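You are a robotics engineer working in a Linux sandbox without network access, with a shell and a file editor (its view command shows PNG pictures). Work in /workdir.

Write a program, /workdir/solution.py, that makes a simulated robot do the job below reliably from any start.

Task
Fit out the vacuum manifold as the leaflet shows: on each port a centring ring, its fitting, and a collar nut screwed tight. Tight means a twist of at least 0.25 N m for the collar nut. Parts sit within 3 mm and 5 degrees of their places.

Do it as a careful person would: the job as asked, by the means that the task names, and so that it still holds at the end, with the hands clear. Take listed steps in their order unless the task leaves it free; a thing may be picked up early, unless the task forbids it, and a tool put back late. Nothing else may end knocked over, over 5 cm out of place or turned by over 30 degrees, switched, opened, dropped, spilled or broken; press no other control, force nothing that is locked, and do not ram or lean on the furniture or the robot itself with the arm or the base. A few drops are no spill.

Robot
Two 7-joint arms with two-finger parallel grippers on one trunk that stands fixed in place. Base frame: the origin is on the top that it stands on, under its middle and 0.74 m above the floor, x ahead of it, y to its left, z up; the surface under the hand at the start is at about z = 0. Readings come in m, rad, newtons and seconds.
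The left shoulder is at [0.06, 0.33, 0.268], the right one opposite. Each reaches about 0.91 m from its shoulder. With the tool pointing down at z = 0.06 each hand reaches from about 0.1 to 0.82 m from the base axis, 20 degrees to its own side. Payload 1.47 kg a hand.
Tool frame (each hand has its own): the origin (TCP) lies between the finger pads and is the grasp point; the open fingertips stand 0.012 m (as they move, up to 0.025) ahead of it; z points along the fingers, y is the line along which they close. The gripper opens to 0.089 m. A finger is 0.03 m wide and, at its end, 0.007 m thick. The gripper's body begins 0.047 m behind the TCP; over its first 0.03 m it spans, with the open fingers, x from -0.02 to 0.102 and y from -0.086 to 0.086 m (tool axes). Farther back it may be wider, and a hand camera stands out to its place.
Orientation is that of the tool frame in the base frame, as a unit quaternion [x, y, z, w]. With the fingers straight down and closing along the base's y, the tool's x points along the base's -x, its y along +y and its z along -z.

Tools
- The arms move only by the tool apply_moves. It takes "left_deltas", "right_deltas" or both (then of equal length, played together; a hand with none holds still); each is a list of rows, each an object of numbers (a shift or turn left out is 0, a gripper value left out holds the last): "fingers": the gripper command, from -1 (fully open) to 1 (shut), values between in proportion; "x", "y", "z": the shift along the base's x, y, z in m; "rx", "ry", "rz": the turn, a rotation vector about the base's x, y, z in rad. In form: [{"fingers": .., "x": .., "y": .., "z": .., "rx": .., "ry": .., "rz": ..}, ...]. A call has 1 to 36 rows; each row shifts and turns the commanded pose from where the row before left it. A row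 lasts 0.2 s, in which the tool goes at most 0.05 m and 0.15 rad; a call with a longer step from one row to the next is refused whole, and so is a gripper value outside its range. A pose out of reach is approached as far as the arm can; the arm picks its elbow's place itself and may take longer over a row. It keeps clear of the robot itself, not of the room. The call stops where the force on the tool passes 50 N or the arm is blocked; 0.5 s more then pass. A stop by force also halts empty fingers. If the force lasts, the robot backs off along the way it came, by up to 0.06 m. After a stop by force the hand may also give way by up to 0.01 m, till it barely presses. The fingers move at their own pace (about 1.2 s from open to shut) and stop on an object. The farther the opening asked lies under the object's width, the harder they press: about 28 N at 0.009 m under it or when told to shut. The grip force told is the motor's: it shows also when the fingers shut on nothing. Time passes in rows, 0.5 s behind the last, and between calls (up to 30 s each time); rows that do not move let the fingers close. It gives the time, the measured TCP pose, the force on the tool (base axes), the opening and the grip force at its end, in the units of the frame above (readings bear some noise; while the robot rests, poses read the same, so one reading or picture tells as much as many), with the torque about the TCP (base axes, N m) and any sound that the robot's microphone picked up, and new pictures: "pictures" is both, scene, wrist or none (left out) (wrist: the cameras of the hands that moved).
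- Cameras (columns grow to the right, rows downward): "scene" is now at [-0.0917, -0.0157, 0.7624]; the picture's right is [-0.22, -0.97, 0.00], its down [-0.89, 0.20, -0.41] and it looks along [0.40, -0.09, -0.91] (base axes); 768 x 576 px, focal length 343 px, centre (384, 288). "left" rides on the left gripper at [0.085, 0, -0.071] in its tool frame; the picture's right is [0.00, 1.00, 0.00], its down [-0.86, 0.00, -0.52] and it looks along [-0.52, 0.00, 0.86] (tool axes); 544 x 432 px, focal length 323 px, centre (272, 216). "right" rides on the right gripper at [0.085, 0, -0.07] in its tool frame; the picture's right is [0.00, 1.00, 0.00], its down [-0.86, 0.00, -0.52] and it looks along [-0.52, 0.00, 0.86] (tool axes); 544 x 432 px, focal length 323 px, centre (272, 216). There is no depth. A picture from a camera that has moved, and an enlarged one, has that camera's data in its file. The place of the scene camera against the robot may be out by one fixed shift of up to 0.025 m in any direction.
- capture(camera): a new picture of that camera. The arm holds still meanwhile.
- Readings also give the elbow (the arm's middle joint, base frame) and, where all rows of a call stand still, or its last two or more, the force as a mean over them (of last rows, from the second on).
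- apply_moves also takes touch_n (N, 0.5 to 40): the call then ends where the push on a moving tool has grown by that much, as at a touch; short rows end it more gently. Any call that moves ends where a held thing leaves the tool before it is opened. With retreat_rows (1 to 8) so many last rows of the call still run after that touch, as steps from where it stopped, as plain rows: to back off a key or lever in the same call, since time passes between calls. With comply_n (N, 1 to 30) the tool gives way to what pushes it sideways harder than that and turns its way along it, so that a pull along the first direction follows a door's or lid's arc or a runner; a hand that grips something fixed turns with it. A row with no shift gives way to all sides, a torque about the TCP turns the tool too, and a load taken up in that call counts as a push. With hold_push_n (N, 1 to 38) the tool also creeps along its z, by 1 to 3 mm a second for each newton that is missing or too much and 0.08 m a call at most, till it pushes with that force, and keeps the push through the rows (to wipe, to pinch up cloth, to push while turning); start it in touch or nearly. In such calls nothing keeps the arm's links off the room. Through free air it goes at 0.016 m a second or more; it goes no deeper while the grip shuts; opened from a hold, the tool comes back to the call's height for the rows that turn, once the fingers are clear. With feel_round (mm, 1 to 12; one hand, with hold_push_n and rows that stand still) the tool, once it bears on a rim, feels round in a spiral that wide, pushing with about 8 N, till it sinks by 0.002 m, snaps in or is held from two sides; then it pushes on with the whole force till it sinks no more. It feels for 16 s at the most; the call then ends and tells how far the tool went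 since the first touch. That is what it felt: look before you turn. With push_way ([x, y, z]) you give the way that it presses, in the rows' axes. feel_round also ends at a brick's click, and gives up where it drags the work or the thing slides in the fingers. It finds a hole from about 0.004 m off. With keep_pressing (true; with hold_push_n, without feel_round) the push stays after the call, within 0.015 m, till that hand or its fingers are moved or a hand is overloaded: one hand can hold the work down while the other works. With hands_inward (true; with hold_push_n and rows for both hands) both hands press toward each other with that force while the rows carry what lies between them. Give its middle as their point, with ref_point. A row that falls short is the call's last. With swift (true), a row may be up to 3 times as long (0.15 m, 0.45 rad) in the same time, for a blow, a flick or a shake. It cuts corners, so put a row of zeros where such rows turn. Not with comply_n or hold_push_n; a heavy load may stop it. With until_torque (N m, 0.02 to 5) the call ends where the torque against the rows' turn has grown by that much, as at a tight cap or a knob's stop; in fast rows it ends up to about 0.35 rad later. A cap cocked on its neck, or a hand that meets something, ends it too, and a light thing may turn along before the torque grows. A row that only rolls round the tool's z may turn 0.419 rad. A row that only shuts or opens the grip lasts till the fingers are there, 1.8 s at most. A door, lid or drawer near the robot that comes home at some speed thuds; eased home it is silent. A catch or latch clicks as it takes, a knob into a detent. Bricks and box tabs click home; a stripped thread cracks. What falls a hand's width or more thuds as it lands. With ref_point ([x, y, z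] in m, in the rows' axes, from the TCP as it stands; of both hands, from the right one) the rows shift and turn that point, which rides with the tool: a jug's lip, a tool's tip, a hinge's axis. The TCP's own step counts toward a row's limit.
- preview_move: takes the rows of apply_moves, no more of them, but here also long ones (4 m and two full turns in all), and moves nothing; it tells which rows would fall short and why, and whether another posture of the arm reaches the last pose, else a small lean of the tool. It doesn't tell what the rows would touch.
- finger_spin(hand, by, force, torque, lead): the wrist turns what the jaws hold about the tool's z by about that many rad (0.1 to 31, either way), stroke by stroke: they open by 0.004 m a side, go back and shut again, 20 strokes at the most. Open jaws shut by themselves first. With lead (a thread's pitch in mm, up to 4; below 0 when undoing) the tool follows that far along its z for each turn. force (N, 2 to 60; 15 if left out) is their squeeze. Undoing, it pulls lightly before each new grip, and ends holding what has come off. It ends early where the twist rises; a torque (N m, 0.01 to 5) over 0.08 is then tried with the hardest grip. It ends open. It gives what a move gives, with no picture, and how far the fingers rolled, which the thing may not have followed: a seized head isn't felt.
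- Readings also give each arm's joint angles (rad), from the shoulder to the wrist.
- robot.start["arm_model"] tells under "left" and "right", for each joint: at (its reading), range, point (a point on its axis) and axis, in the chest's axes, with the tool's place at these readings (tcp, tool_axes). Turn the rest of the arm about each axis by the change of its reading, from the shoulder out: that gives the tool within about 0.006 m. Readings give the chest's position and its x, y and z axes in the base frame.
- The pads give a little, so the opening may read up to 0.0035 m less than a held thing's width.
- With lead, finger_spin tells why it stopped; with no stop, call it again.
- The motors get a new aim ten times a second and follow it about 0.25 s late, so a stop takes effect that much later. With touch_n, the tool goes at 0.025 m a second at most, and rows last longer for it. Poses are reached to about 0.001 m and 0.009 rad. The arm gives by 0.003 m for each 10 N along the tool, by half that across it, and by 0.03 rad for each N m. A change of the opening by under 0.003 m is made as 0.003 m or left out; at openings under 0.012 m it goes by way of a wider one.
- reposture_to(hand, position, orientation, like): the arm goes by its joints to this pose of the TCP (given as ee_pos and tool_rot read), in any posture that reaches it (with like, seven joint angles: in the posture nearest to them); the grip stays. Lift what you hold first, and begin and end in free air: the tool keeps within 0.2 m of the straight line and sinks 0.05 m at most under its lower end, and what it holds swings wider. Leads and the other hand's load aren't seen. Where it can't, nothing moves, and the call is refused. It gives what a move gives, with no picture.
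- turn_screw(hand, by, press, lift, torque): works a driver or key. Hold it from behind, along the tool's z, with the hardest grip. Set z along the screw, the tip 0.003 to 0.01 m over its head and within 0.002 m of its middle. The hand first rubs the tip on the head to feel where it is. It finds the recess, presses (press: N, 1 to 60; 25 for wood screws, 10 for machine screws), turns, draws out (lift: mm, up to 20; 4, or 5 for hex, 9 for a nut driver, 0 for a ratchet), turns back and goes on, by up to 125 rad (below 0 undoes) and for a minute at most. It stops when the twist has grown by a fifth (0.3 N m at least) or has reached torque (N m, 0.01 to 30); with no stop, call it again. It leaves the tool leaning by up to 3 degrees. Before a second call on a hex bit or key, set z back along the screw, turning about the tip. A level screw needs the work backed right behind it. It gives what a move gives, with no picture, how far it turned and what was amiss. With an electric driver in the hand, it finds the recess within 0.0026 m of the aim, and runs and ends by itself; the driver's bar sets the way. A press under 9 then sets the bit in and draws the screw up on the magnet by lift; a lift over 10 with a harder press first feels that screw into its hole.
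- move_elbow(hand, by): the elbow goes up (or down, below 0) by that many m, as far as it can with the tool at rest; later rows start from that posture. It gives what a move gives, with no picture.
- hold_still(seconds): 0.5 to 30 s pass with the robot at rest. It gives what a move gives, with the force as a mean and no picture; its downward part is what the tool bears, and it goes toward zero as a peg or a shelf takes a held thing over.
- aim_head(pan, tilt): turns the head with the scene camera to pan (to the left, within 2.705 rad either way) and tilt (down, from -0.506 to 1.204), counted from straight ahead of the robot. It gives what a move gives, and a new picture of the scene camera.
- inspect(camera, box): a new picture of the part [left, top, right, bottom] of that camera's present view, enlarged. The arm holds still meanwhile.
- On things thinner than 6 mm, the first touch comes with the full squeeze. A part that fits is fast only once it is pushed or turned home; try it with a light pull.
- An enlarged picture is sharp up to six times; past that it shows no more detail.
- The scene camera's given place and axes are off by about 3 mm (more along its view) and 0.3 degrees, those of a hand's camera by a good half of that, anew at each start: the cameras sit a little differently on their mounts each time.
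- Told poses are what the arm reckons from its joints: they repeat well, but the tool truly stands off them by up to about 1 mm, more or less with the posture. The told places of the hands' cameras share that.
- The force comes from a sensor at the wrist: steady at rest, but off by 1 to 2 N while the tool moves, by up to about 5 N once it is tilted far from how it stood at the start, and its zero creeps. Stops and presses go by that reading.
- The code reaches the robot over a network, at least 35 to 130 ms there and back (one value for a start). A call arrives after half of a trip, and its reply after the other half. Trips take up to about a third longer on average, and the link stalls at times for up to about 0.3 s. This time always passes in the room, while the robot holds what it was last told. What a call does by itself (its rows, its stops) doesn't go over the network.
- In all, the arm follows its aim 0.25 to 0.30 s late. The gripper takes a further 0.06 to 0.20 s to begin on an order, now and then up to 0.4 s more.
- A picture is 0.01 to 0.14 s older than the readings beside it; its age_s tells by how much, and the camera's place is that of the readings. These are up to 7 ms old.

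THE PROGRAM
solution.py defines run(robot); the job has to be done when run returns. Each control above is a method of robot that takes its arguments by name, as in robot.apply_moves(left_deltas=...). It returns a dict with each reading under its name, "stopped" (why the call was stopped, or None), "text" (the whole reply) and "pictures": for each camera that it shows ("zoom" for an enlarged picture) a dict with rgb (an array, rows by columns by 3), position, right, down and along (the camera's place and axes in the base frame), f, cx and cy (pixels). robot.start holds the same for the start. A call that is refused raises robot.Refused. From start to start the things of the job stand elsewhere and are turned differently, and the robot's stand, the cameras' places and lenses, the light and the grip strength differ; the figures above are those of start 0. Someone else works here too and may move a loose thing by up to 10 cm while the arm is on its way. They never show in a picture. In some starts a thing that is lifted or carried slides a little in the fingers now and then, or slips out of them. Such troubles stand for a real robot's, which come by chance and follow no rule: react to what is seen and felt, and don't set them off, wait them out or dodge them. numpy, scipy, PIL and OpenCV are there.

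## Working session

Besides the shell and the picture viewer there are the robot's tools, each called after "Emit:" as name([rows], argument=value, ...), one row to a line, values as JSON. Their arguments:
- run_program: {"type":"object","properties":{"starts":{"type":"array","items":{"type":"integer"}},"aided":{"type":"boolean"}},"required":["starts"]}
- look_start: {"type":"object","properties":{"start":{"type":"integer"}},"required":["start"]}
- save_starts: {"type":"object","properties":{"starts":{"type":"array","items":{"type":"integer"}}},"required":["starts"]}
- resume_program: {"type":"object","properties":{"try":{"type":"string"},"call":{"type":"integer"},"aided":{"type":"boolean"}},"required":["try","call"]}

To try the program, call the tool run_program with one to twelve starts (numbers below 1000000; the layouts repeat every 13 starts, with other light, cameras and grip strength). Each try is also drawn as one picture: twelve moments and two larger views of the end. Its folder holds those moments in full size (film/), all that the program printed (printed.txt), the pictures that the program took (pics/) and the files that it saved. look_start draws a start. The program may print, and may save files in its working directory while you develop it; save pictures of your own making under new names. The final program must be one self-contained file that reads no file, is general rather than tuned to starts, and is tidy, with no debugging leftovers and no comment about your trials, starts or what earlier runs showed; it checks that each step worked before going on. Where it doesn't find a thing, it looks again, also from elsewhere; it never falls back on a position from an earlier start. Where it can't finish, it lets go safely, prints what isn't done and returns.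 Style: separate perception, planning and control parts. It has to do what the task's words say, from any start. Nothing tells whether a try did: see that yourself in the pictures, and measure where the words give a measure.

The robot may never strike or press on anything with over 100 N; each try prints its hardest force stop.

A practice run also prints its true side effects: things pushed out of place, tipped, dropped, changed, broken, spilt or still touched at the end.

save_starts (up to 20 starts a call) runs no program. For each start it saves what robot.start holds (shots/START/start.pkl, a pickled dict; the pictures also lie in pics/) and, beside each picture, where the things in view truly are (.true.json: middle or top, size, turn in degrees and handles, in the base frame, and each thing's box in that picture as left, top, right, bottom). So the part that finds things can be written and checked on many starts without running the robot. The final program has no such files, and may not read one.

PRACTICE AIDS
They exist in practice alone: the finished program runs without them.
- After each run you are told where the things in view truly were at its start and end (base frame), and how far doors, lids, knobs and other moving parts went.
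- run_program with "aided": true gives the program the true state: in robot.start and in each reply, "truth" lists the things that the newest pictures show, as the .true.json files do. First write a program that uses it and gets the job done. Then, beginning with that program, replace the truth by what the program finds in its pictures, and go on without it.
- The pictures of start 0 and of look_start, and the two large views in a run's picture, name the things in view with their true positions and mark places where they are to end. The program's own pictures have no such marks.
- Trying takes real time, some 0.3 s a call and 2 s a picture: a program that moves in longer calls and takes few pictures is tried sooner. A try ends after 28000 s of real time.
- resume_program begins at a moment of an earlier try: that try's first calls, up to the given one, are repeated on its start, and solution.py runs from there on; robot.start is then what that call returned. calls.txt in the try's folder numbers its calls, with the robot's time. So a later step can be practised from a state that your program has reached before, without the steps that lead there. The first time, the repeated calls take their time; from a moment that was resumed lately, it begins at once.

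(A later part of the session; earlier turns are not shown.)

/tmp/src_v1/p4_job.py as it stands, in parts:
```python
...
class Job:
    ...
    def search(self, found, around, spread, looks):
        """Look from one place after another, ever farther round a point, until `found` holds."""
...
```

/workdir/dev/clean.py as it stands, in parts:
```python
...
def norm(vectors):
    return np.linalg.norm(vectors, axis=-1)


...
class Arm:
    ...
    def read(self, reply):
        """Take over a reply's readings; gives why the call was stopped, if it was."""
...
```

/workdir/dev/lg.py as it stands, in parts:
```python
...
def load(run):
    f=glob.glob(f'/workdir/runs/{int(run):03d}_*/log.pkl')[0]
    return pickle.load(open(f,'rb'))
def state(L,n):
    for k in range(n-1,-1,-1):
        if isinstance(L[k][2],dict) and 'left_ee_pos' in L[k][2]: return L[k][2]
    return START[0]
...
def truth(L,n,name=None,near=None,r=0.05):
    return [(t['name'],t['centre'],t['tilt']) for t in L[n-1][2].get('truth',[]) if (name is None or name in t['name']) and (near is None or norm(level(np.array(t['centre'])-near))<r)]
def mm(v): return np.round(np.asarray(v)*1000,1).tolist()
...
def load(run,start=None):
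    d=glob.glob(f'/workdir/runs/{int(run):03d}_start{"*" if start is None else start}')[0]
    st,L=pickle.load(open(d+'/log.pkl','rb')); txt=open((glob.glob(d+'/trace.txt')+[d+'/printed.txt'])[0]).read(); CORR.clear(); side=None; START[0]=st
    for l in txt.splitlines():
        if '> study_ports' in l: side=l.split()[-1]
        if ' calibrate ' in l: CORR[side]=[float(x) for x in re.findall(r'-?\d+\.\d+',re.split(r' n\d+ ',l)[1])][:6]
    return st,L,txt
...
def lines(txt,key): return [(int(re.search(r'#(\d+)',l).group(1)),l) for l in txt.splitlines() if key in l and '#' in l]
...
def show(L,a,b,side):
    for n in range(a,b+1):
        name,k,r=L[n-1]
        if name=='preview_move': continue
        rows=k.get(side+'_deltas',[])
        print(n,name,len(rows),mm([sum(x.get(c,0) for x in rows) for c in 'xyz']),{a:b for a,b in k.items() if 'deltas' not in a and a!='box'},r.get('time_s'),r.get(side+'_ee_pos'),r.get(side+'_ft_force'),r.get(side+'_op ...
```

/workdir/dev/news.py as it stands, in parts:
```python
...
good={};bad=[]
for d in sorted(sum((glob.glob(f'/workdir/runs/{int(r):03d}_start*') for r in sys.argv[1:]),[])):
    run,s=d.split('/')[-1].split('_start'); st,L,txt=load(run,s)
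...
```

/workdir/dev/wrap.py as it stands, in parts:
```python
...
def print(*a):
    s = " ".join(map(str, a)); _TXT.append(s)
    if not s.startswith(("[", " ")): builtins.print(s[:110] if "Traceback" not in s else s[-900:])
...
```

```bash
cd /workdir && grep -v "PREVIEW" runs/015_start21/trace.txt | cut -c1-250 | sed -n '14,75p'; cat > /tmp/a.py <<'E'
exec(open('/workdir/dev/lg.py').read())
st,L,txt=load(15,21)
last=None
for n in range(1,200):
    if isinstance(L[n-1][2],dict) and L[n-1][0] in('capture','inspect'):
        t=truth(L,n,'centring')
        if t!=last: print(n,[x[1:] for x in t]); last=t
E
python3 /tmp/a.py
```

```text
[31 #31]    calibrate <pose [258.3, -106.5, 0.0]> -> <pose [259.8, -107.9, 0.0]> n10 [-0.6, 1.2, -2.3] [-0.5, -0.6, -0.1]
[31 #31] > study_ports left
[46 #37]    approach  -> <goal left [259.8, -107.9, 200.0] st[-1.14, 0.48, 0.2, 0.0, 0.0, 2.1] c0.00> 
[46 #38]    look  -> . 
[51 #41]    approach  -> <goal left [259.8, -107.9, 270.0] st[-1.14, 0.48, 0.27, 0.0, 0.0, 0.7] c0.00> 
[51 #42]    look  -> . 
[56 #44]    approach  -> <goal left [259.8, -107.9, 170.0] st[-1.14, 0.48, 0.17, 0.0, 0.0, -0.7] c0.00> 
[56 #45]    look  -> . 
[60 #47]    approach  -> <goal left [259.8, -107.9, 230.0] st[-1.14, 0.48, 0.23, 0.0, 0.0, -1.7] c0.40> 
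[60 #48]    look  -> . 
[60 #48]    calibrate <pose [259.8, -107.9, 0.0]> -> <pose [260.2, -108.2, 0.0]> n10 [0.5, 0.8, -0.6] [-0.9, 1.7, 0.8]
[60 #48] > pick_up [<ring [401.8, -48.6, 0.0] ax[0.0, 0.0, 1.0] l0.98 s0.96>,<ring [345.8, -42.8, -0.0] ax[0.0, 0.0, 1.0] l0.98 s0.98>,<ring [287.0, 177.6, -0.0] ax[0.0, 0.0, 1.0] l0.87 s0.96>]
[64 #50]    approach  -> <goal left [401.8, -48.6, 27.6] st[-0.84, 0.51, 0.03, 0.0, 0.0, -1.96] c0.05> 
[64 #51]    look  -> . 
[64 #51]    confirm <ring [403.4, -47.1, 0.0] ax[0.0, 0.0, 1.0] l0.98 s0.96> -> None 
[68 #54]    confirm <ring [403.4, -47.1, 0.0] ax[0.0, 0.0, 1.0] l0.98 s0.96> -> None 
[70 #55]    grip left <ring [403.3, -47.1, 0.0] ax[0.0, 0.0, 1.0] l0.98 s0.96> -> True tcp[402.9, -47.0, 27.9] F[-0.4, 0.3, 0.4] op0.032 sq3.2 held<ring [403.2, -46.8, 0.0] ax[0.001, -0.002, 1.0] l1.00 s1.00>
[71 #56] > put_on 0
[75 #59]    approach  -> <goal left [259.7, -18.5, 99.9] st[-1.05, 0.4, 0.1, -0.0, -0.0, -1.22] c0.00> 
[75 #60]    find_held <pose [259.6, -18.2, 153.4]> <ring [-0.4, 0.0, 27.9] ax[0.002, -0.0, -1.0] l1.00 s1.00> 0.0320 -> <ring [0.0, -0.2, 27.9] ax[0.002, 0.0, -1.0] l1.00 s0.95> 
[75 #60]    line_up 0 <port [259.9, -18.2, 60.0] ax[0.0, 0.0, 1.0] l1.00 s1.00> -> <port [260.2, -18.3, 60.0] ax[0.0, 0.0, 1.0] l0.96 s0.93> 
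[81 #63]    lower_onto <port [260.2, -18.3, 60.0] ax[0.0, 0.0, 1.0] l0.96 s0.93> -> True tcp[259.6, -18.1, 101.2] F[0.0, -0.2, 0.4] op0.032 sq2.3 held<ring [259.8, -18.3, 73.3] ax[-0.003, 0.002, 1.0] l1.00 s1.00>
[84 #66]    uppermost 0 -> <ring [260.0, -17.7, 71.1] ax[-0.001, 0.002, 1.0] l0.88 s0.98> home[259.9, -18.2]
[84 #66] > pick_up [<ring [347.1, -41.4, -0.0] ax[0.0, 0.0, 1.0] l0.98 s0.98>,<ring [287.0, 177.6, -0.0] ax[0.0, 0.0, 1.0] l0.87 s0.96>]
[89 #68]    approach  -> <goal left [347.1, -41.4, 27.6] st[-0.91, 0.47, 0.03, 0.0, 0.0, 0.04] c0.03> 
[89 #69]    look  -> . -ring
[89 #69]    confirm <ring [347.2, -41.3, -0.0] ax[0.0, 0.0, 1.0] l0.98 s0.98> -> None 
[94 #72] > lose <ring [347.2, -41.3, -0.0] ax[0.0, 0.0, 1.0] l0.98 s0.98>
Trying again: the centring ring is no longer where it was.
[95 #73] > back_off 
[95 #76]    look  -> . +<ring [431.6, -42.2, -0.0] ax[0.0, 0.0, 1.0] l0.95 s0.98> -ring
[95 #76] > pick_up [<ring [287.0, 177.6, -0.0] ax[0.0, 0.0, 1.0] l0.87 s0.96>,<ring [431.6, -42.2, -0.0] ax[0.0, 0.0, 1.0] l0.95 s0.98>]
[100 #78]    approach  -> <goal left [287.0, 177.6, 27.6] st[-0.59, 0.27, 0.03, 0.0, 0.0, -0.81] c0.05> 
[100 #79]    look  -> . 
[100 #79]    confirm <ring [289.1, 181.3, -0.0] ax[0.0, 0.0, 1.0] l0.87 s0.96> -> None 
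[104 #82]    confirm <ring [289.1, 181.3, -0.0] ax[0.0, 0.0, 1.0] l0.87 s0.96> -> None 
[106 #83]    grip left <ring [289.1, 181.5, -0.0] ax[0.0, 0.0, 1.0] l0.87 s0.96> -> True tcp[289.0, 181.0, 28.1] F[-0.4, 0.1, 0.8] op0.032 sq2.7 held<ring [288.9, 181.4, 0.0] ax[0.002, 0.0, 1.0] l1.00 s1.00>
[107 #84] > put_on 1
[112 #87]    approach  -> <goal left [260.1, -108.6, 100.1] st[-1.14, 0.48, 0.1, -0.0, -0.0, -0.78] c0.00> 
[112 #88]    find_held <pose [259.6, -109.5, 154.0]> <ring [-0.5, 0.0, 28.1] ax[0.001, -0.0, -1.0] l1.00 s1.00> 0.0320 -> <ring [-0.6, -0.4, 28.1] ax[0.001, -0.0, -1.0] l1.00 s0.97> 
[112 #88]    line_up 1 <port [260.2, -108.2, 60.0] ax[0.0, 0.0, 1.0] l1.00 s1.00> -> <port [260.4, -108.2, 60.0] ax[0.0, 0.0, 1.0] l0.96 s0.85> 
[121 #94]    lower_onto <port [260.4, -108.2, 60.0] ax[0.0, 0.0, 1.0] l0.96 s0.85> -> True tcp[260.0, -108.6, 101.1] F[-0.1, 0.7, 0.8] op0.032 sq2.4 held<ring [260.5, -108.0, 73.0] ax[0.0, -0.006, 1.0] l1.00 s1.00>
[124 #97]    uppermost 1 -> <ring [260.8, -107.7, 71.2] ax[-0.002, 0.002, 1.0] l0.94 s1.00> home[260.2, -108.2]
[124 #97] > pick_up [<ring [431.6, -42.2, -0.0] ax[0.0, 0.0, 1.0] l0.95 s0.98>]
[129 #99]    approach  -> <goal left [434.2, -42.2, 29.6] st[-0.78, 0.53, 0.03, 0.18, -0.18, -2.36] c1.05> 
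[129 #100]    look  -> . -ring
[129 #100]    confirm <ring [432.2, -42.1, -0.0] ax[0.0, 0.0, 1.0] l0.95 s0.98> -> None 
[134 #103]    confirm <ring [432.2, -42.1, -0.0] ax[0.0, 0.0, 1.0] l0.95 s0.98> -> None 
[135 #104]    grip left <ring [431.7, -41.9, -0.0] ax[0.0, 0.0, 1.0] l0.95 s0.98> -> True tcp[434.9, -42.0, 29.5] F[-0.4, -0.3, 0.6] op0.032 sq2.5 held<ring [431.7, -42.3, 0.0] ax[-0.0, 0.009, 1.0] l1.00 s1.00>
[137 #105] > set_down 
[141 #108]    approach  -> <goal left [392.1, -37.5, 29.5] st[-0.84, 0.5, 0.03, 0.25, 0.03, -1.43] c-0.73> 
[146 #110] > lose <ring [390.0, -39.9, -0.1] ax[0.002, -0.002, 1.0] l1.00 s1.00>
[148 #114]    look  -> . +<ring [390.0, -40.3, 0.0] ax[0.0, 0.0, 1.0] l0.99 s1.00> -ring
[148 #114] > pick_up [<ring [390.0, -40.3, 0.0] ax[0.0, 0.0, 1.0] l0.99 s1.00>]
[152 #117]    approach  -> <goal left [390.0, -40.3, 27.6] st[-0.84, 0.5, 0.03, 0.0, 0.0, -1.43] c0.02> 
[152 #118]    look  -> . 
[152 #118]    confirm <ring [390.3, -40.1, 0.0] ax[0.0, 0.0, 1.0] l0.99 s1.00> -> None 
[157 #121]    confirm <ring [390.3, -40.1, 0.0] ax[0.0, 0.0, 1.0] l0.99 s1.00> -> None 
[158 #122]    grip left <ring [390.4, -40.0, 0.0] ax[0.0, 0.0, 1.0] l0.99 s1.00> -> True tcp[389.4, -40.2, 27.9] F[-0.2, -0.2, 0.3] op0.032 sq2.7 held<ring [389.9, -39.5, 0.0] ax[0.001, -0.001, 1.0] l1.00 s1.00>
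[160 #123] > put_on 2
[163 #125]    approach  -> <goal left [260.1, -198.9, 99.9] st[-1.21, 0.57, 0.1, 0.0, 0.0, -0.89] c0.00> 
[163 #126]    find_held <pose [259.5, -199.2, 153.7]> <ring [-0.7, 0.0, 27.9] ax[-0.005, 0.0, -1.0] l1.00 s1.00> 0.0320 -> <ring [-0.3, -0.1, 27.9] ax[-0.005, -0.0, -1.0] l1.00 s0.99> 
1 [([0.347, -0.041, 0.007], 0), ([0.403, -0.047, 0.007], 0), ([0.289, 0.182, 0.007], 0)]
60 [([0.347, -0.041, 0.007], 0), ([0.26, -0.018, 0.132], 0), ([0.289, 0.182, 0.007], 0)]
66 [([0.347, -0.041, 0.007], 0), ([0.259, -0.018, 0.079], 0), ([0.289, 0.182, 0.007], 0)]
72 [([0.432, -0.042, 0.007], 0), ([0.259, -0.018, 0.079], 0), ([0.289, 0.182, 0.007], 0)]
88 [([0.432, -0.042, 0.007], 0), ([0.259, -0.018, 0.079], 0), ([0.26, -0.109, 0.133], 0)]
97 [([0.432, -0.042, 0.007], 0), ([0.259, -0.018, 0.079], 0), ([0.26, -0.108, 0.079], 0)]
113 [([0.39, -0.04, 0.007], 0), ([0.259, -0.018, 0.079], 0), ([0.26, -0.108, 0.079], 0)]
126 [([0.26, -0.199, 0.133], 0), ([0.259, -0.018, 0.079], 0), ([0.26, -0.108, 0.079], 0)]
132 [([0.26, -0.198, 0.079], 0), ([0.259, -0.018, 0.079], 0), ([0.26, -0.108, 0.079], 0)]
152 [([0.26, -0.198, 0.079], 0), ([0.26, -0.018, 0.079], 0), ([0.26, -0.108, 0.079], 0)]
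```

```bash
cd /workdir && grep -v "PREVIEW\|strokes\|rolled" runs/015_start21/trace.txt | cut -c1-250 | sed -n '90,107p;132,160p'; cat > /tmp/a.py <<'E'
exec(open('/workdir/dev/lg.py').read())
st,L,txt=load(15,21)
last=None
for n in range(150,280):
    if isinstance(L[n-1][2],dict) and 'truth' in L[n-1][2]:
        t=truth(L,n,None,np.array([.26,-.108,0]),0.03)
        if t!=last: print(n,L[n-1][0],t); last=t
E
python3 /tmp/a.py
```

```text
[199 #152]    uppermost 0 -> <plug [260.2, -18.4, 82.5] ax[-0.002, 0.001, 1.0] l0.93 s0.96> home[259.9, -18.2]
[199 #152] > pick_up [<sensor [346.9, 44.6, 0.0] ax[0.0, 0.0, 1.0] l0.90 s0.88>]
[202 #154]    approach  -> <goal left [346.9, 44.6, 46.7] st[-0.78, 0.4, 0.05, 0.0, 0.0, -0.79] c0.04> 
[202 #155]    look  -> . -plug
[202 #155]    confirm <sensor [347.1, 45.2, 0.0] ax[0.0, 0.0, 1.0] l0.90 s0.88> -> None 
[206 #158]    confirm <sensor [347.1, 45.1, 0.0] ax[0.0, 0.0, 1.0] l0.90 s0.88> -> None 
[207 #159]    grip left <sensor [347.1, 44.5, 0.0] ax[0.0, 0.0, 1.0] l0.90 s0.88> -> True tcp[346.9, 45.1, 46.6] F[0.2, -0.1, -0.4] op0.0266 sq28.1 held<sensor [347.0, 44.5, -0.0] ax[-0.001, -0.0, 1.0] l1.00 s1.00>
[209 #160] > put_on 1
[212 #162]    approach  -> <goal left [260.4, -107.6, 128.6] st[-1.14, 0.48, 0.13, 0.0, 0.0, -0.78] c0.00> 
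[212 #163]    find_held <pose [260.1, -108.2, 181.8]> <sensor [0.8, 0.0, 46.6] ax[-0.004, 0.0, -1.0] l1.00 s1.00> 0.0266 -> <sensor [0.0, -0.2, 46.6] ax[-0.004, -0.0, -1.0] l1.00 s0.76> 
[212 #163]    line_up 1 <ring [260.2, -108.2, 72.0] ax[0.0, 0.0, 1.0] l1.00 s1.00> -> <ring [260.8, -107.9, 72.0] ax[0.0, 0.0, 1.0] l0.87 s0.88> 
[218 #166]    lower_onto <ring [260.8, -107.9, 72.0] ax[0.0, 0.0, 1.0] l0.87 s0.88> -> True tcp[260.8, -108.1, 129.7] F[-0.3, -0.1, -1.0] op0.0266 sq28.1 held<sensor [261.3, -108.0, 83.1] ax[-0.006, 0.001, 1.0] l1.00 s1.00>
[220 #169]    uppermost 1 -> <sensor [261.2, -107.2, 80.6] ax[-0.003, -0.005, 1.0] l0.92 s0.96> home[260.2, -108.2]
[220 #169] > pick_up [<nozzle [147.0, -95.5, 0.0] ax[0.0, 0.0, 1.0] l0.97 s0.83>]
[223 #171]    approach  -> <goal left [147.0, -95.5, 45.0] st[-1.37, 0.43, 0.05, 0.0, 0.0, -0.73] c0.04> 
[223 #172]    look  -> . -sensor
[223 #172]    confirm <nozzle [145.0, -94.0, 0.0] ax[0.0, 0.0, 1.0] l0.97 s0.83> -> None 
[227 #175]    confirm <nozzle [145.0, -94.0, 0.0] ax[0.0, 0.0, 1.0] l0.97 s0.83> -> None 
[376 #215]    uppermost 0 -> <nut [260.5, -17.6, 66.1] ax[-0.002, -0.005, 1.0] l0.76 s0.90> home[259.9, -18.2]
[376 #215] > pick_up [<nut [322.9, -331.9, 0.0] ax[0.0, 0.0, 1.0] l0.93 s0.76>,<nut [145.8, -188.1, -0.0] ax[0.0, 0.0, 1.0] l0.80 s0.87>]
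[390 #221]    approach  -> <goal right [322.9, -331.9, 29.6] st[-0.01, 0.26, 0.03, 0.0, 0.0, -1.56] c0.23> 
[390 #222]    look  -> . -nut
[390 #222]    confirm <nut [322.4, -333.5, 0.0] ax[0.0, 0.0, 1.0] l0.93 s0.76> -> None 
[395 #225]    confirm <nut [322.4, -333.5, 0.0] ax[0.0, 0.0, 1.0] l0.93 s0.76> -> None 
[397 #226]    grip right <nut [322.5, -333.3, 0.0] ax[0.0, 0.0, 1.0] l0.93 s0.76> -> True tcp[322.2, -333.5, 29.9] F[-0.5, -0.1, 0.3] op0.05 sq27.6 held<nut [322.2, -333.3, 0.0] ax[0.0, 0.0, 1.0] l1.00 s1.00>
[398 #227] > put_on 1
[402 #229]    approach  -> <goal right [260.3, -108.3, 96.9] st[0.84, 0.3, 0.1, -0.0, -0.0, -1.53] c0.00> 
[402 #230]    find_held <pose [260.0, -107.8, 214.7]> <nut [-0.3, 0.0, 29.9] ax[0.003, -0.0, -1.0] l1.00 s1.00> 0.0500 -> <nut [0.1, 0.1, 29.9] ax[0.003, -0.0, -1.0] l1.00 s0.88> 
[402 #230]    line_up 1 <sensor [260.2, -108.2, 82.0] ax[0.0, 0.0, 1.0] l1.00 s1.00> -> <sensor [261.3, -107.5, 82.0] ax[0.0, 0.0, 1.0] l0.83 s0.83> 
[411 #234]    lower_onto <sensor [261.3, -107.5, 82.0] ax[0.0, 0.0, 1.0] l0.83 s0.83> -> True tcp[260.5, -108.0, 104.3] F[-0.7, 1.0, -2.3] op0.0497 sq24.1 held<nut [260.6, -108.3, 74.4] ax[0.0, 0.005, 1.0] l1.00 s1.00>
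[414 #237]    uppermost 1 -> <nut [259.7, -107.2, 72.3] ax[0.001, -0.008, 1.0] l0.75 s0.96> home[260.2, -108.2]
[414 #237] > turn_nut 1 <nut [259.7, -107.2, 72.3] ax[0.001, -0.008, 1.0] l0.75 s0.96> 1
[416 #240]    approach  -> <goal right [260.2, -108.2, 101.9] st[0.84, 0.3, 0.1, 0.0, 0.0, -1.54] c0.00> 
[439 #246]    STOP finger_spin the twist at the wrist rose to the torque asked for
[439 #246]    spin right 25.0000 0.4500 -> True tcp[260.3, -107.5, 102.0] F[-0.1, -0.1, -0.3] op0.0742 sq0.0
[441 #248]    uppermost 1 -> <nut [259.6, -107.3, 71.8] ax[0.003, -0.006, 1.0] l0.76 s0.96> home[260.2, -108.2]
[441 #248] > turn_nut 1 <nut [259.6, -107.3, 71.8] ax[0.003, -0.006, 1.0] l0.76 s0.96> -1
[444 #251]    approach  -> <goal right [260.2, -108.2, 101.4] st[0.84, 0.3, 0.1, 0.0, 0.0, -1.54] c0.00> 
[515 #254]    spin right -25.0000 0.9000 -> False tcp[259.5, -108.9, 109.0] F[-0.1, -0.2, -0.2] op0.0749 sq0.1
[518 #257]    uppermost 1 -> <nut [260.2, -107.1, 72.0] ax[-0.001, -0.004, 1.0] l0.76 s0.94> home[260.2, -108.2]
[518 #257] > turn_nut 1 <nut [260.2, -107.1, 72.0] ax[-0.001, -0.004, 1.0] l0.76 s0.94> 1
[524 #260]    approach  -> <goal right [260.2, -108.2, 101.7] st[0.84, 0.3, 0.1, 0.0, 0.0, 1.78] c0.00> 
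[546 #264]    STOP finger_spin the twist at the wrist rose to the torque asked for
[546 #264]    spin right 25.0000 0.4500 -> True tcp[259.9, -107.3, 102.4] F[0.1, -0.1, -0.4] op0.0749 sq0.0
[548 #266]    uppermost 1 -> <nut [260.4, -107.7, 72.0] ax[-0.004, 0.006, 1.0] l0.77 s0.95> home[260.2, -108.2]
[548 #266] > turn_nut 1 <nut [260.4, -107.7, 72.0] ax[-0.004, 0.006, 1.0] l0.77 s0.95> -1
[551 #269]    approach  -> <goal right [260.2, -108.2, 101.6] st[0.84, 0.3, 0.1, 0.0, 0.0, 1.43] c0.00> 
150 apply_moves [('centring ring', [0.26, -0.108, 0.079], 0)]
162 apply_moves [('vacuum sensor', [0.26, -0.107, 0.161], 0), ('centring ring', [0.26, -0.108, 0.079], 0)]
164 apply_moves [('vacuum sensor', [0.261, -0.107, 0.116], 0), ('centring ring', [0.26, -0.108, 0.079], 0)]
166 apply_moves [('vacuum sensor', [0.261, -0.107, 0.109], 0), ('centring ring', [0.261, -0.107, 0.079], 0)]
167 apply_moves [('vacuum sensor', [0.261, -0.107, 0.108], 0), ('centring ring', [0.26, -0.108, 0.079], 0)]
229 apply_moves [('vacuum sensor', [0.261, -0.107, 0.108], 0), ('centring ring', [0.26, -0.108, 0.079], 0), ('collar nut', [0.26, -0.108, 0.198], 0)]
231 apply_moves [('vacuum sensor', [0.261, -0.107, 0.108], 0), ('centring ring', [0.26, -0.108, 0.079], 0), ('collar nut', [0.261, -0.107, 0.151], 0)]
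233 apply_moves [('vacuum sensor', [0.261, -0.107, 0.108], 0), ('centring ring', [0.26, -0.108, 0.079], 0), ('collar nut', [0.261, -0.108, 0.093], 0)]
234 apply_moves [('vacuum sensor', [0.26, -0.108, 0.103], 4), ('centring ring', [0.264, -0.099, 0.071], 0), ('collar nut', [0.26, -0.108, 0.086], 0)]
235 apply_moves [('vacuum sensor', [0.26, -0.107, 0.103], 3), ('centring ring', [0.264, -0.098, 0.07], 0), ('collar nut', [0.26, -0.108, 0.086], 0)]
246 finger_spin [('vacuum sensor', [0.26, -0.107, 0.102], 1), ('centring ring', [0.264, -0.098, 0.069], 3), ('collar nut', [0.26, -0.108, 0.086], 0)]
254 finger_spin [('vacuum sensor', [0.26, -0.107, 0.102], 1), ('centring ring', [0.264, -0.098, 0.069], 4), ('collar nut', [0.26, -0.108, 0.086], 0)]
```

```bash
cd /workdir; cat > /tmp/a.py <<'E'
exec(open('/workdir/dev/lg.py').read())
st,L,txt=load(15,21)
show(L,229,237,'right'); print(L[233][2]['text']); print(L[233][2]['right_moment'])
st,L,txt=load(15,24)
n=lines(txt,'passed its limit')[0][0]
print('\n'.join(l[:260] for l in txt.splitlines() if '#' in l and n-12<int(re.search(r'#(\d+)',l).group(1))<n+14))
show(L,n-4,n+4,'right'); print(L[n-1][2]['stopped'])
E
python3 /tmp/a.py
```

```text
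229 apply_moves 13 [-61.8, 225.4, 124.1] {} 401.6 [0.26, -0.1078, 0.2147] [0.0, -0.1, -1.8] 0.05  [('sensor', [0.261, -0.107, 0.108], 0), ('g ring', [0.26, -0.108, 0.079], 0), ('ar nut', [0.26, -0.108, 0.198], 0)]
230 inspect 0 [0, 0, 0] {'camera': 'right'} None None None None  [('sensor', [0.261, -0.107, 0.108], 0), ('g ring', [0.26, -0.108, 0.079], 0), ('ar nut', [0.26, -0.108, 0.198], 0)]
231 apply_moves 2 [1.0, 0.8, -46.2] {'touch_n': 3} 404.4 [0.2613, -0.1071, 0.1681] [0.1, 0.0, -1.8] 0.05  [('sensor', [0.261, -0.107, 0.108], 0), ('g ring', [0.26, -0.108, 0.079], 0), ('ar nut', [0.261, -0.107, 0.151], 0)]
232 apply_moves 2 [-0.1, -0.1, 0.1] {} 405.4 [0.2614, -0.107, 0.1683] [0.1, 0.0, -1.9] 0.05  [('sensor', [0.261, -0.107, 0.108], 0), ('g ring', [0.26, -0.108, 0.079], 0), ('ar nut', [0.261, -0.107, 0.151], 0)]
233 apply_moves 3 [-0.1, -0.1, -58.5] {'touch_n': 3} 408.5 [0.2612, -0.1078, 0.1098] [0.0, 0.0, -1.7] 0.05  [('sensor', [0.261, -0.107, 0.108], 0), ('g ring', [0.26, -0.108, 0.079], 0), ('ar nut', [0.261, -0.108, 0.093], 0)]
234 apply_moves 8 [-0.0, 0.3, -7.0] {'touch_n': 3} 410.6 [0.2605, -0.108, 0.1043] [-0.7, 1.0, -2.3] 0.0497 stopped in row 7 (right hand): the force on the tool changed by as much as  [('sensor', [0.26, -0.108, 0.103], 4), ('g ring', [0.264, -0.099, 0.071], 0), ('ar nut', [0.26, -0.108, 0.086], 0)]
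235 apply_moves 1 [0, 0, 0] {} 411.6 [0.2616, -0.1081, 0.1045] [0.0, 0.0, -0.4] 0.0644  [('sensor', [0.26, -0.107, 0.103], 3), ('ar nut', [0.26, -0.108, 0.086], 0)]
236 apply_moves 7 [0.0, 0.0, 110.1] {} 413.6 [0.2617, -0.1079, 0.2143] [0.0, 0.1, -0.5] 0.0644  [('sensor', [0.26, -0.107, 0.103], 3), ('ar nut', [0.26, -0.108, 0.086], 0)]
237 inspect 0 [0, 0, 0] {'camera': 'right'} None None None None  [('sensor', [0.26, -0.107, 0.103], 3), ('ar nut', [0.26, -0.108, 0.086], 0)]
right_elbow: [-0.0288, -0.328, 0.552]
right joints allow a turn about the tool's z of: [2.269, -5.411]
chest position: [-0.0, -0.0002, 0.2682]
chest axes: [[1.0, 0.0, 0.0], [0.0, 1.0, 0.0], [0.0, 0.0, 1.0]]
head pan, tilt: [-0.108, 1.056]
stopped in row 7 (right hand): the force on the tool changed by as much as was asked; the commanded pose now lies on the row's line, as far along as the tool got
[0.0, 0.08, -0.09]
[382 #216]    confirm <nut [365.8, -297.5, -0.0] ax[0.0, 0.0, 1.0] l0.95 s0.83> -> None 
[384 #217]    grip right <nut [365.5, -297.9, -0.0] ax[0.0, 0.0, 1.0] l0.95 s0.83> -> True tcp[365.7, -297.7, 29.7] F[0.2, 0.4, 0.0] op0.0492 sq27.3 held<nut [365.4, -297.8, -0.0] ax[-0.0, 0.0, 1.0] l1.00 s1.00>
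[386 #218] > put_on 1
[389 #220]    approach  -> <goal right [261.3, -106.9, 96.7] st[0.84, 0.3, 0.1, 0.0, -0.0, 0.21] c0.00> 
[389 #221]    find_held <pose [260.7, -107.4, 214.5]> <nut [-0.4, 0.0, 29.7] ax[0.002, -0.0, -1.0] l1.00 s1.00> 0.0492 -> <nut [-0.2, 0.6, 29.7] ax[0.002, -0.0, -1.0] l1.00 s0.86> 
[389 #221]    line_up 1 <sensor [261.2, -107.1, 82.0] ax[0.0, 0.0, 1.0] l1.00 s1.00> -> <sensor [259.9, -105.8, 82.0] ax[0.0, 0.0, 1.0] l0.88 s0.89> 
[398 #225]    STOP apply_moves stopped in row 7 (right hand): the force on the tool passed its limit at 50 N (the readings are from after the stop); the commanded pose is now the measured one
[398 #225] > back_off 
[403 #229]    look  -> . -nut
[403 #230]    uppermost 1 -> <nut [260.2, -108.0, 71.9] ax[-0.007, 0.002, 1.0] l0.75 s0.84> home[261.2, -107.1]
[403 #230] > turn_nut 1 <nut [260.2, -108.0, 71.9] ax[-0.007, 0.002, 1.0] l0.75 s0.84> 1
[406 #232]    approach  -> <goal right [261.2, -107.1, 101.5] st[0.84, 0.3, 0.1, 0.0, 0.0, 0.21] c0.00> 
[476 #237]      fingers rolled: 16.249
[476 #237]      strokes: 7
[476 #237]    spin right 25.0000 0.4500 -> False tcp[259.1, -106.8, 97.4] F[0.1, 0.0, -0.4] op0.0736 sq0.0
[504 #238]    STOP finger_spin the twist at the wrist rose to the torque asked for
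[504 #238]      fingers rolled: 2.286
[504 #238]      strokes: 3
[504 #238]    spin right 25.0000 0.4500 -> True tcp[259.9, -106.6, 96.2] F[-0.3, -0.5, -0.6] op0.074 sq0.0
221 inspect 0 [0, 0, 0] {'camera': 'right'} None None None None  [('g ring', [0.26, -0.107, 0.079], 0), ('sensor', [0.26, -0.107, 0.108], 0), ('ar nut', [0.261, -0.108, 0.198], 0)]
222 apply_moves 2 [-1.6, 1.7, -46.2] {'touch_n': 3} 392.0 [0.2597, -0.1052, 0.1682] [0.0, 0.6, -1.9] 0.0492  [('g ring', [0.26, -0.107, 0.079], 0), ('sensor', [0.26, -0.107, 0.108], 0), ('ar nut', [0.26, -0.106, 0.151], 0)]
223 apply_moves 2 [-0.1, -0.1, -0.0] {} 393.0 [0.2597, -0.1052, 0.168] [0.1, 0.1, -1.8] 0.0492  [('g ring', [0.26, -0.107, 0.079], 0), ('sensor', [0.26, -0.107, 0.108], 0), ('ar nut', [0.26, -0.106, 0.151], 0)]
224 apply_moves 3 [-0.1, -0.1, -58.4] {'touch_n': 3} 396.1 [0.2589, -0.1057, 0.1095] [0.1, 0.4, -2.1] 0.0492  [('g ring', [0.26, -0.107, 0.079], 0), ('sensor', [0.26, -0.107, 0.108], 0), ('ar nut', [0.259, -0.107, 0.093], 0)]
225 apply_moves 8 [0.3, 0.1, -6.9] {'touch_n': 3} 397.9 [0.2607, -0.1058, 0.1052] [0.0, 0.0, -0.1] 0.0492 stopped in row 7 (right hand): the force on the tool passed its limit at 50 [('g ring', [0.26, -0.11, 0.082], 9), ('sensor', [0.26, -0.106, 0.11], 9), ('ar nut', [0.26, -0.108, 0.086], 0)]
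226 hold_still 0 [0, 0, 0] {'seconds': 0.5} 399.0 [0.2607, -0.1058, 0.1052] [0.1, 0.2, -0.4] 0.0492  [('g ring', [0.26, -0.11, 0.082], 9), ('sensor', [0.26, -0.106, 0.11], 9), ('ar nut', [0.26, -0.108, 0.086], 0)]
227 apply_moves 1 [0, 0, 0] {} 400.2 [0.2607, -0.1058, 0.1052] [0.2, 0.3, -0.4] 0.0636  [('g ring', [0.26, -0.11, 0.082], 9), ('sensor', [0.26, -0.106, 0.11], 9), ('ar nut', [0.26, -0.108, 0.086], 0)]
228 apply_moves 4 [0.0, 0.0, 59.6] {'touch_n': 10} 403.4 [0.2607, -0.1066, 0.1647] [-0.1, -0.1, -0.4] 0.0636  [('g ring', [0.26, -0.11, 0.082], 9), ('sensor', [0.26, -0.106, 0.11], 9), ('ar nut', [0.26, -0.108, 0.086], 0)]
229 capture 0 [0, 0, 0] {'camera': 'right'} None None None None  [('g ring', [0.26, -0.11, 0.082], 9), ('sensor', [0.26, -0.106, 0.11], 9), ('ar nut', [0.26, -0.108, 0.086], 0)]
stopped in row 7 (right hand): the force on the tool passed its limit at 50 N (the readings are from after the stop); the commanded pose is now the measured one
```

```bash
cd /workdir && cat > dev/nuts.py <<'E'
exec(open('/workdir/dev/lg.py').read())
for d in sorted(sum((glob.glob(f'/workdir/runs/{int(r):03d}_start*') for r in sys.argv[1:]),[])):
    run,s=d.split('/')[-1].split('_start'); st,L,txt=load(run,s)
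    for n,l in lines(txt,' line_up '):
        if '<ring' in l or '<port' in l: continue
        k=n+1
        while k<len(L) and k<n+12 and not (L[k-1][0]=='apply_moves' and 'touch_n' in L[k-1][1] and any(len(v)>=6 for a,v in L[k-1][1].items() if 'deltas' in a)): k+=1
        if k>=n+12 or k>=len(L): continue
        side=[a for a in L[k-1][1] if 'deltas' in a][0][:-7]; r=L[k-1][2]; r0=state(L,k-1); p=np.array(r[side+'_ee_pos'])
        def T(j): return {t[0].split()[-1]:(np.array(t[1]),t[2]) for t in truth(L,j,None,p,0.03)}
        a,b=T(k-1),T(k)
        print(run,s,side[0],l.split('<')[1].split()[0],'STOP' if r['stopped'] else '    ','dtcp',mm(p-r0[side+'_ee_pos']),'dF',np.round(np.subtract(r[side+'_ft_force'],r0[side+'_ft_force']),1).tolist(),'M',r[side+'_moment'],' '.join(f"{q[:3]}{np.round((b[q][0]-a[q][0])*1000).astype(int).tolist()}t{b[q][1]}" for q in a if q in b and (norm(b[q][0]-a[q][0])>0 or b[q][1])).replace(', ',','))
E
python3 dev/nuts.py 12 15
```

```text
012 1 r plug STOP dtcp [-0.2, 0.0, -6.7] dF [0.2, -1.2, -1.2] M [-0.01, -0.18, 0.01] nut[-1,0,-7]t0
012 1 r sensor STOP dtcp [0.5, -0.7, -5.7] dF [-0.7, -1.7, 0.2] M [-0.03, 0.01, 0.02] nut[0,-2,-6]t2
012 1 r nozzle STOP dtcp [-0.2, 0.4, -6.0] dF [-0.6, 0.0, -0.4] M [-0.03, 0.06, 0.01] nut[0,2,-7]t0
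012 12 r plug STOP dtcp [0.1, -0.2, -6.6] dF [2.6, -0.3, -3.5] M [0.13, 0.23, -0.05] nut[0,-1,-7]t0
012 12 r sensor STOP dtcp [-0.8, 0.2, -5.5] dF [-0.2, -0.3, -0.2] M [0.02, 0.07, 0.0] rin[0,0,0]t180 nut[0,0,-6]t3
012 18 r plug      dtcp [0.3, -0.2, -5.9] dF [-0.5, -0.5, 2.0] M [0.01, -0.01, -0.02] nut[1,-1,-6]t0
012 18 r sensor STOP dtcp [0.2, 0.2, -7.3] dF [-0.2, 0.7, -1.7] M [-0.05, 0.03, 0.05] nut[0,0,-8]t0
012 18 l nozzle STOP dtcp [-0.1, 0.0, -6.1] dF [0.4, -0.1, -0.5] M [-0.04, -0.06, 0.0] nut[0,0,-7]t0
012 6 l plug      dtcp [0.1, -0.6, -6.2] dF [1.4, -2.2, 0.2] M [0.0, 0.03, -0.01] nut[1,-1,-6]t0
012 6 r sensor STOP dtcp [-0.7, 0.6, -6.5] dF [-0.2, 0.3, -0.7] M [0.0, 0.12, -0.03] nut[-1,1,-6]t0
012 6 l nozzle STOP dtcp [-0.7, 0.4, -6.4] dF [-0.5, -1.2, -2.5] M [0.08, 0.1, -0.01] nut[0,1,-7]t0
015 12 r sensor STOP dtcp [0.5, -0.1, -6.6] dF [-3.1, 0.4, 2.8] M [0.14, -0.41, -0.07] nut[0,0,-7]t0
015 12 r nozzle STOP dtcp [0.5, 0.9, -5.8] dF [3.4, 1.6, -1.3] M [0.07, 0.04, -0.04] nut[-1,2,-7]t0
015 19 l plug STOP dtcp [0.8, -0.7, -6.7] dF [1.3, -1.2, -1.0] M [-0.04, 0.0, -0.02] nut[1,-1,-7]t0
015 19 r sensor STOP dtcp [-1.2, 0.5, -6.3] dF [-0.7, 0.1, 0.9] M [0.02, -0.05, 0.01] nut[-1,0,-6]t3
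015 19 r nozzle STOP dtcp [-0.2, 0.2, -7.2] dF [-2.2, -1.5, -0.4] M [0.0, -0.13, 0.03] nut[0,0,-8]t0
015 20 r plug STOP dtcp [0.2, -0.5, -6.9] dF [0.1, -1.2, 1.2] M [-0.03, 0.04, -0.01] nut[1,-1,-7]t0
015 20 r sensor STOP dtcp [-0.6, -0.2, -6.9] dF [-2.2, 0.5, -0.3] M [0.02, -0.04, 0.04] nut[-1,0,-7]t0
015 20 r nozzle STOP dtcp [0.5, 0.2, -6.4] dF [0.0, 0.4, 1.8] M [-0.01, 0.08, 0.0] nut[0,1,-6]t3
015 21 l plug STOP dtcp [-0.3, 0.1, -6.7] dF [-0.2, -1.1, 0.6] M [0.05, -0.09, -0.01] nut[0,0,-7]t0
015 21 r sensor STOP dtcp [-0.7, -0.2, -5.5] dF [-0.7, 1.0, -0.6] M [0.0, 0.08, -0.09] sen[-1,-1,-5]t4 rin[4,9,-8]t0 nut[-1,0,-7]t0
015 22 l plug STOP dtcp [0.5, -0.3, -6.1] dF [0.8, -0.7, -1.3] M [0.04, 0.03, 0.02] nut[1,0,-7]t0
015 22 l sensor STOP dtcp [-0.2, -0.4, -6.0] dF [-0.1, -1.7, -0.6] M [0.07, 0.02, 0.0] nut[0,-1,-6]t0
015 22 l nozzle STOP dtcp [0.3, -0.1, -5.9] dF [1.3, -0.3, 0.8] M [0.13, 0.09, 0.0] nut[0,0,-6]t0
015 23 l plug STOP dtcp [1.0, -0.8, -5.6] dF [0.6, -0.6, -0.8] M [0.01, 0.08, 0.02] nut[1,0,-7]t0
015 23 l sensor STOP dtcp [-0.3, -0.6, -6.6] dF [-0.4, -1.4, 0.9] M [0.09, 0.04, 0.0] nut[0,-1,-7]t0
015 23 l nozzle STOP dtcp [0.8, -0.5, -6.2] dF [0.5, 0.0, 0.7] M [0.08, 0.06, 0.0] nut[1,-1,-7]t0
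015 24 r plug STOP dtcp [-0.2, -0.5, -5.2] dF [-0.1, 0.0, 0.1] M [0.02, 0.03, 0.01] nut[-1,0,-5]t2
015 24 r sensor STOP dtcp [1.8, -0.1, -4.3] dF [-0.1, -0.4, 2.0] M [-0.09, 0.06, 0.01] rin[0,-3,3]t9 sen[0,1,2]t9 nut[1,-1,-7]t0
015 24 l nozzle STOP dtcp [-0.9, -1.0, -6.0] dF [-0.5, -1.1, -1.0] M [0.05, -0.09, -0.03] nut[-2,-2,-7]t0
015 25 r plug STOP dtcp [-0.6, -0.5, -6.7] dF [0.7, 0.3, 0.4] M [-0.13, 0.35, 0.03] nut[-1,0,-7]t0
015 25 r sensor STOP dtcp [-0.2, 0.0, -6.2] dF [0.5, 0.0, -1.3] M [0.03, -0.06, -0.01] nut[0,0,-6]t0
015 25 r nozzle STOP dtcp [-1.3, 1.6, -7.1] dF [-1.1, 1.1, -3.4] M [0.2, 0.02, -0.01] nut[-1,1,-7]t0
015 28 r plug STOP dtcp [0.1, 0.9, -6.6] dF [0.7, 0.7, -1.4] M [0.05, 0.0, 0.01] nut[0,1,-7]t0
015 28 r sensor STOP dtcp [0.1, 0.2, -5.4] dF [0.0, 0.4, -0.2] M [0.04, 0.09, 0.0] nut[0,0,-6]t3
015 28 l nozzle      dtcp [0.0, -0.5, -6.5] dF [-0.2, 0.2, 0.0] M [0.12, -0.15, 0.0] nut[0,0,-7]t0
015 29 l plug STOP dtcp [0.9, -0.2, -5.9] dF [0.8, -0.5, -0.8] M [0.0, -0.05, 0.02] nut[1,-1,-7]t0
015 29 l sensor STOP dtcp [0.3, 0.1, -7.3] dF [-0.9, 0.6, 0.3] M [0.14, -0.03, 0.0] nut[0,0,-7]t0
015 29 l nozzle STOP dtcp [0.0, 0.0, -6.2] dF [-0.1, -0.4, 0.6] M [0.1, -0.02, -0.02] rin[0,0,0]t180 nut[0,0,-7]t0
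015 30 l plug STOP dtcp [0.4, 0.3, -6.3] dF [1.0, -0.3, 0.1] M [-0.04, 0.05, 0.02] nut[1,0,-7]t0
015 30 l sensor STOP dtcp [0.7, 0.9, -6.7] dF [1.1, -0.6, -2.3] M [0.05, 0.07, -0.01] sen[0,-1,0]t0 nut[1,1,-7]t0
015 30 r nozzle STOP dtcp [0.7, 0.5, -6.3] dF [0.3, 1.7, -0.7] M [-0.08, 0.17, 0.03] nut[1,1,-7]t0
```

```bash
cd /workdir && cat > /tmp/a.py <<'E'
exec(open('/workdir/dev/lg.py').read())
for s,ns in ((21,(232,233,234,235)),(24,(223,224,225,227,232,237,238))):
    st,L,txt=load(15,s)
    for n in ns: print(n,[(t['name'][-6:],t['centre'],t['yaw'],t['tilt'],t['foot_top_z']) for t in L[n-1][2]['truth'] if norm(np.array(t['centre'][:2])-(.26,-.108))<0.02])
st,L,txt=load(11,5)
n=lines(txt,'passed its limit')[0][0]
print('\n'.join(l[:260] for l in txt.splitlines() if '#' in l and n-8<int(re.search(r'#(\d+)',l).group(1))<n+8))
show(L,n-4,n+2,'right' if 'right' in L[n-1][2]['stopped'] else 'left')
print([t for t in L[n-1][2]['truth'] if 'nut' in t['name']][0])
E
python3 /tmp/a.py
```

```text
232 [('sensor', [0.261, -0.107, 0.108], -29.0, 0, [0.082, 0.134]), ('g ring', [0.26, -0.108, 0.079], -20.0, 0, [0.072, 0.086]), ('ar nut', [0.261, -0.107, 0.151], -21.0, 0, [0.138, 0.165])]
233 [('sensor', [0.261, -0.107, 0.108], -29.0, 0, [0.082, 0.134]), ('g ring', [0.26, -0.108, 0.079], -20.0, 0, [0.072, 0.086]), ('ar nut', [0.261, -0.108, 0.093], -21.0, 0, [0.08, 0.106])]
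234 [('sensor', [0.26, -0.108, 0.103], -34.0, 4, [0.076, 0.13]), ('g ring', [0.264, -0.099, 0.071], -10.0, 0, [0.064, 0.078]), ('ar nut', [0.26, -0.108, 0.086], -25.0, 0, [0.073, 0.1])]
235 [('sensor', [0.26, -0.107, 0.103], -34.0, 3, [0.076, 0.13]), ('g ring', [0.264, -0.098, 0.07], -10.0, 0, [0.063, 0.077]), ('ar nut', [0.26, -0.108, 0.086], -25.0, 0, [0.073, 0.099])]
223 [('g ring', [0.26, -0.107, 0.079], 48.0, 0, [0.072, 0.086]), ('sensor', [0.26, -0.107, 0.108], 98.0, 0, [0.082, 0.134]), ('ar nut', [0.26, -0.106, 0.151], 24.0, 0, [0.138, 0.164])]
224 [('g ring', [0.26, -0.107, 0.079], 48.0, 0, [0.072, 0.086]), ('sensor', [0.26, -0.107, 0.108], 98.0, 0, [0.082, 0.134]), ('ar nut', [0.259, -0.107, 0.093], 24.0, 0, [0.08, 0.106])]
225 [('g ring', [0.26, -0.11, 0.082], 40.0, 9, [0.071, 0.092]), ('sensor', [0.26, -0.106, 0.11], 85.0, 9, [0.081, 0.139]), ('ar nut', [0.26, -0.108, 0.086], 27.0, 0, [0.073, 0.099])]
227 [('g ring', [0.26, -0.11, 0.082], 40.0, 9, [0.071, 0.092]), ('sensor', [0.26, -0.106, 0.11], 85.0, 9, [0.081, 0.139]), ('ar nut', [0.26, -0.108, 0.086], 27.0, 0, [0.073, 0.099])]
232 [('g ring', [0.26, -0.11, 0.082], 40.0, 9, [0.071, 0.092]), ('sensor', [0.26, -0.106, 0.11], 85.0, 9, [0.081, 0.139]), ('ar nut', [0.26, -0.108, 0.086], 27.0, 0, [0.073, 0.099])]
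237 [('g ring', [0.26, -0.108, 0.079], 18.0, 0, [0.072, 0.086]), ('sensor', [0.26, -0.108, 0.108], 60.0, 0, [0.082, 0.134]), ('ar nut', [0.26, -0.108, 0.081], 145.0, 0, [0.068, 0.094])]
238 [('g ring', [0.26, -0.108, 0.079], 18.0, 0, [0.072, 0.086]), ('sensor', [0.26, -0.108, 0.108], 60.0, 0, [0.082, 0.134]), ('ar nut', [0.26, -0.108, 0.08], 10.0, 0, [0.067, 0.093])]
[223 #160]    confirm <sensor [355.4, -39.7, -0.0] ax[0.0, 0.0, 1.0] l0.96 s0.92> -> None 
[224 #161]    grip right <sensor [355.7, -39.8, -0.0] ax[0.0, 0.0, 1.0] l0.96 s0.92> -> True tcp[355.2, -40.4, 46.0] F[0.1, 0.1, -0.1] op0.0267 sq27.7 held<sensor [355.6, -40.2, -0.0] ax[-0.002, -0.006, 1.0] l1.00 s1.00>
[226 #162] > put_on 1
[228 #164]    approach 0.0410 -> <goal right [259.8, -108.0, 128.0] st[0.84, 0.3, 0.13, 0.0, 0.0, -1.19] c0.00> 
[228 #165]    find_held <pose [260.2, -108.3, 181.2]> <sensor [0.3, 0.0, 46.0] ax[-0.001, 0.0, -1.0] l1.00 s1.00> 0.0267 -> <sensor [-0.3, -0.4, 46.0] ax[-0.001, -0.0, -1.0] l1.00 s0.89> 
[228 #165]    line_up 1 <ring [260.0, -108.1, 72.0] ax[0.0, 0.0, 1.0] l1.00 s1.00> -> <ring [260.1, -107.6, 72.0] ax[0.0, 0.0, 1.0] l0.79 s0.90> 
[233 #167]    STOP apply_moves stopped in row 11 (right hand): the force on the tool passed its limit at 50 N (the readings are from after the stop); the commanded pose is now the measured one
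[233 #167] > back_off 
[237 #170]    look  -> . -sensor
[237 #170] > set_down right
[240 #172]    approach 0.0410 -> <goal right [390.1, -0.5, 46.0] st[0.78, 0.47, 0.05, 0.0, 0.0, -1.31] c-0.72> 
[245 #174] > lose <sensor [390.0, -0.0, -1.0] ax[-0.007, 0.002, 1.0] l1.00 s1.00>
164 apply_moves 8 [-95.3, -68.3, 89.7] {} 228.3 [0.2602, -0.1083, 0.1812] [0.2, 0.0, -1.1] 0.0267  [('g ring', [0.26, -0.108, 0.079], 0), ('sensor', [0.26, -0.108, 0.161], 0)]
165 inspect 0 [0, 0, 0] {'camera': 'right'} None None None None  [('g ring', [0.26, -0.108, 0.079], 0), ('sensor', [0.26, -0.108, 0.161], 0)]
166 apply_moves 4 [0.3, 0.1, -45.6] {} 230.0 [0.2599, -0.108, 0.136] [0.2, 0.0, -1.0] 0.0267  [('g ring', [0.26, -0.108, 0.079], 0), ('sensor', [0.259, -0.108, 0.116], 0)]
167 apply_moves 11 [0.2, -0.0, -9.0] {'touch_n': 3} 233.0 [0.2597, -0.109, 0.1276] [0.2, 0.2, -1.3] 0.0267 stopped in row 11 (right hand): the force on the tool passed its limit at 5 [('g ring', [0.26, -0.108, 0.079], 0), ('sensor', [0.259, -0.109, 0.109], 0)]
168 hold_still 0 [0, 0, 0] {'seconds': 0.5} 234.1 [0.2596, -0.1088, 0.1278] [0.2, 0.2, -1.3] 0.0267  [('g ring', [0.26, -0.108, 0.079], 0), ('sensor', [0.259, -0.109, 0.109], 0)]
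169 apply_moves 3 [-0.0, 0.2, 50.2] {'touch_n': 15} 236.9 [0.2603, -0.1089, 0.1784] [0.3, 0.0, -1.2] 0.0267  [('g ring', [0.263, -0.11, 0.082], 18), ('sensor', [0.259, -0.109, 0.159], 0)]
{'name': 'collar nut', 'centre': [0.157, -0.258, 0.013], 'size': [0.05, 0.05, 0.026], 'yaw': -28.0, 'tilt': 0, 'foot_top_z': [0.0, 0.026]}
```

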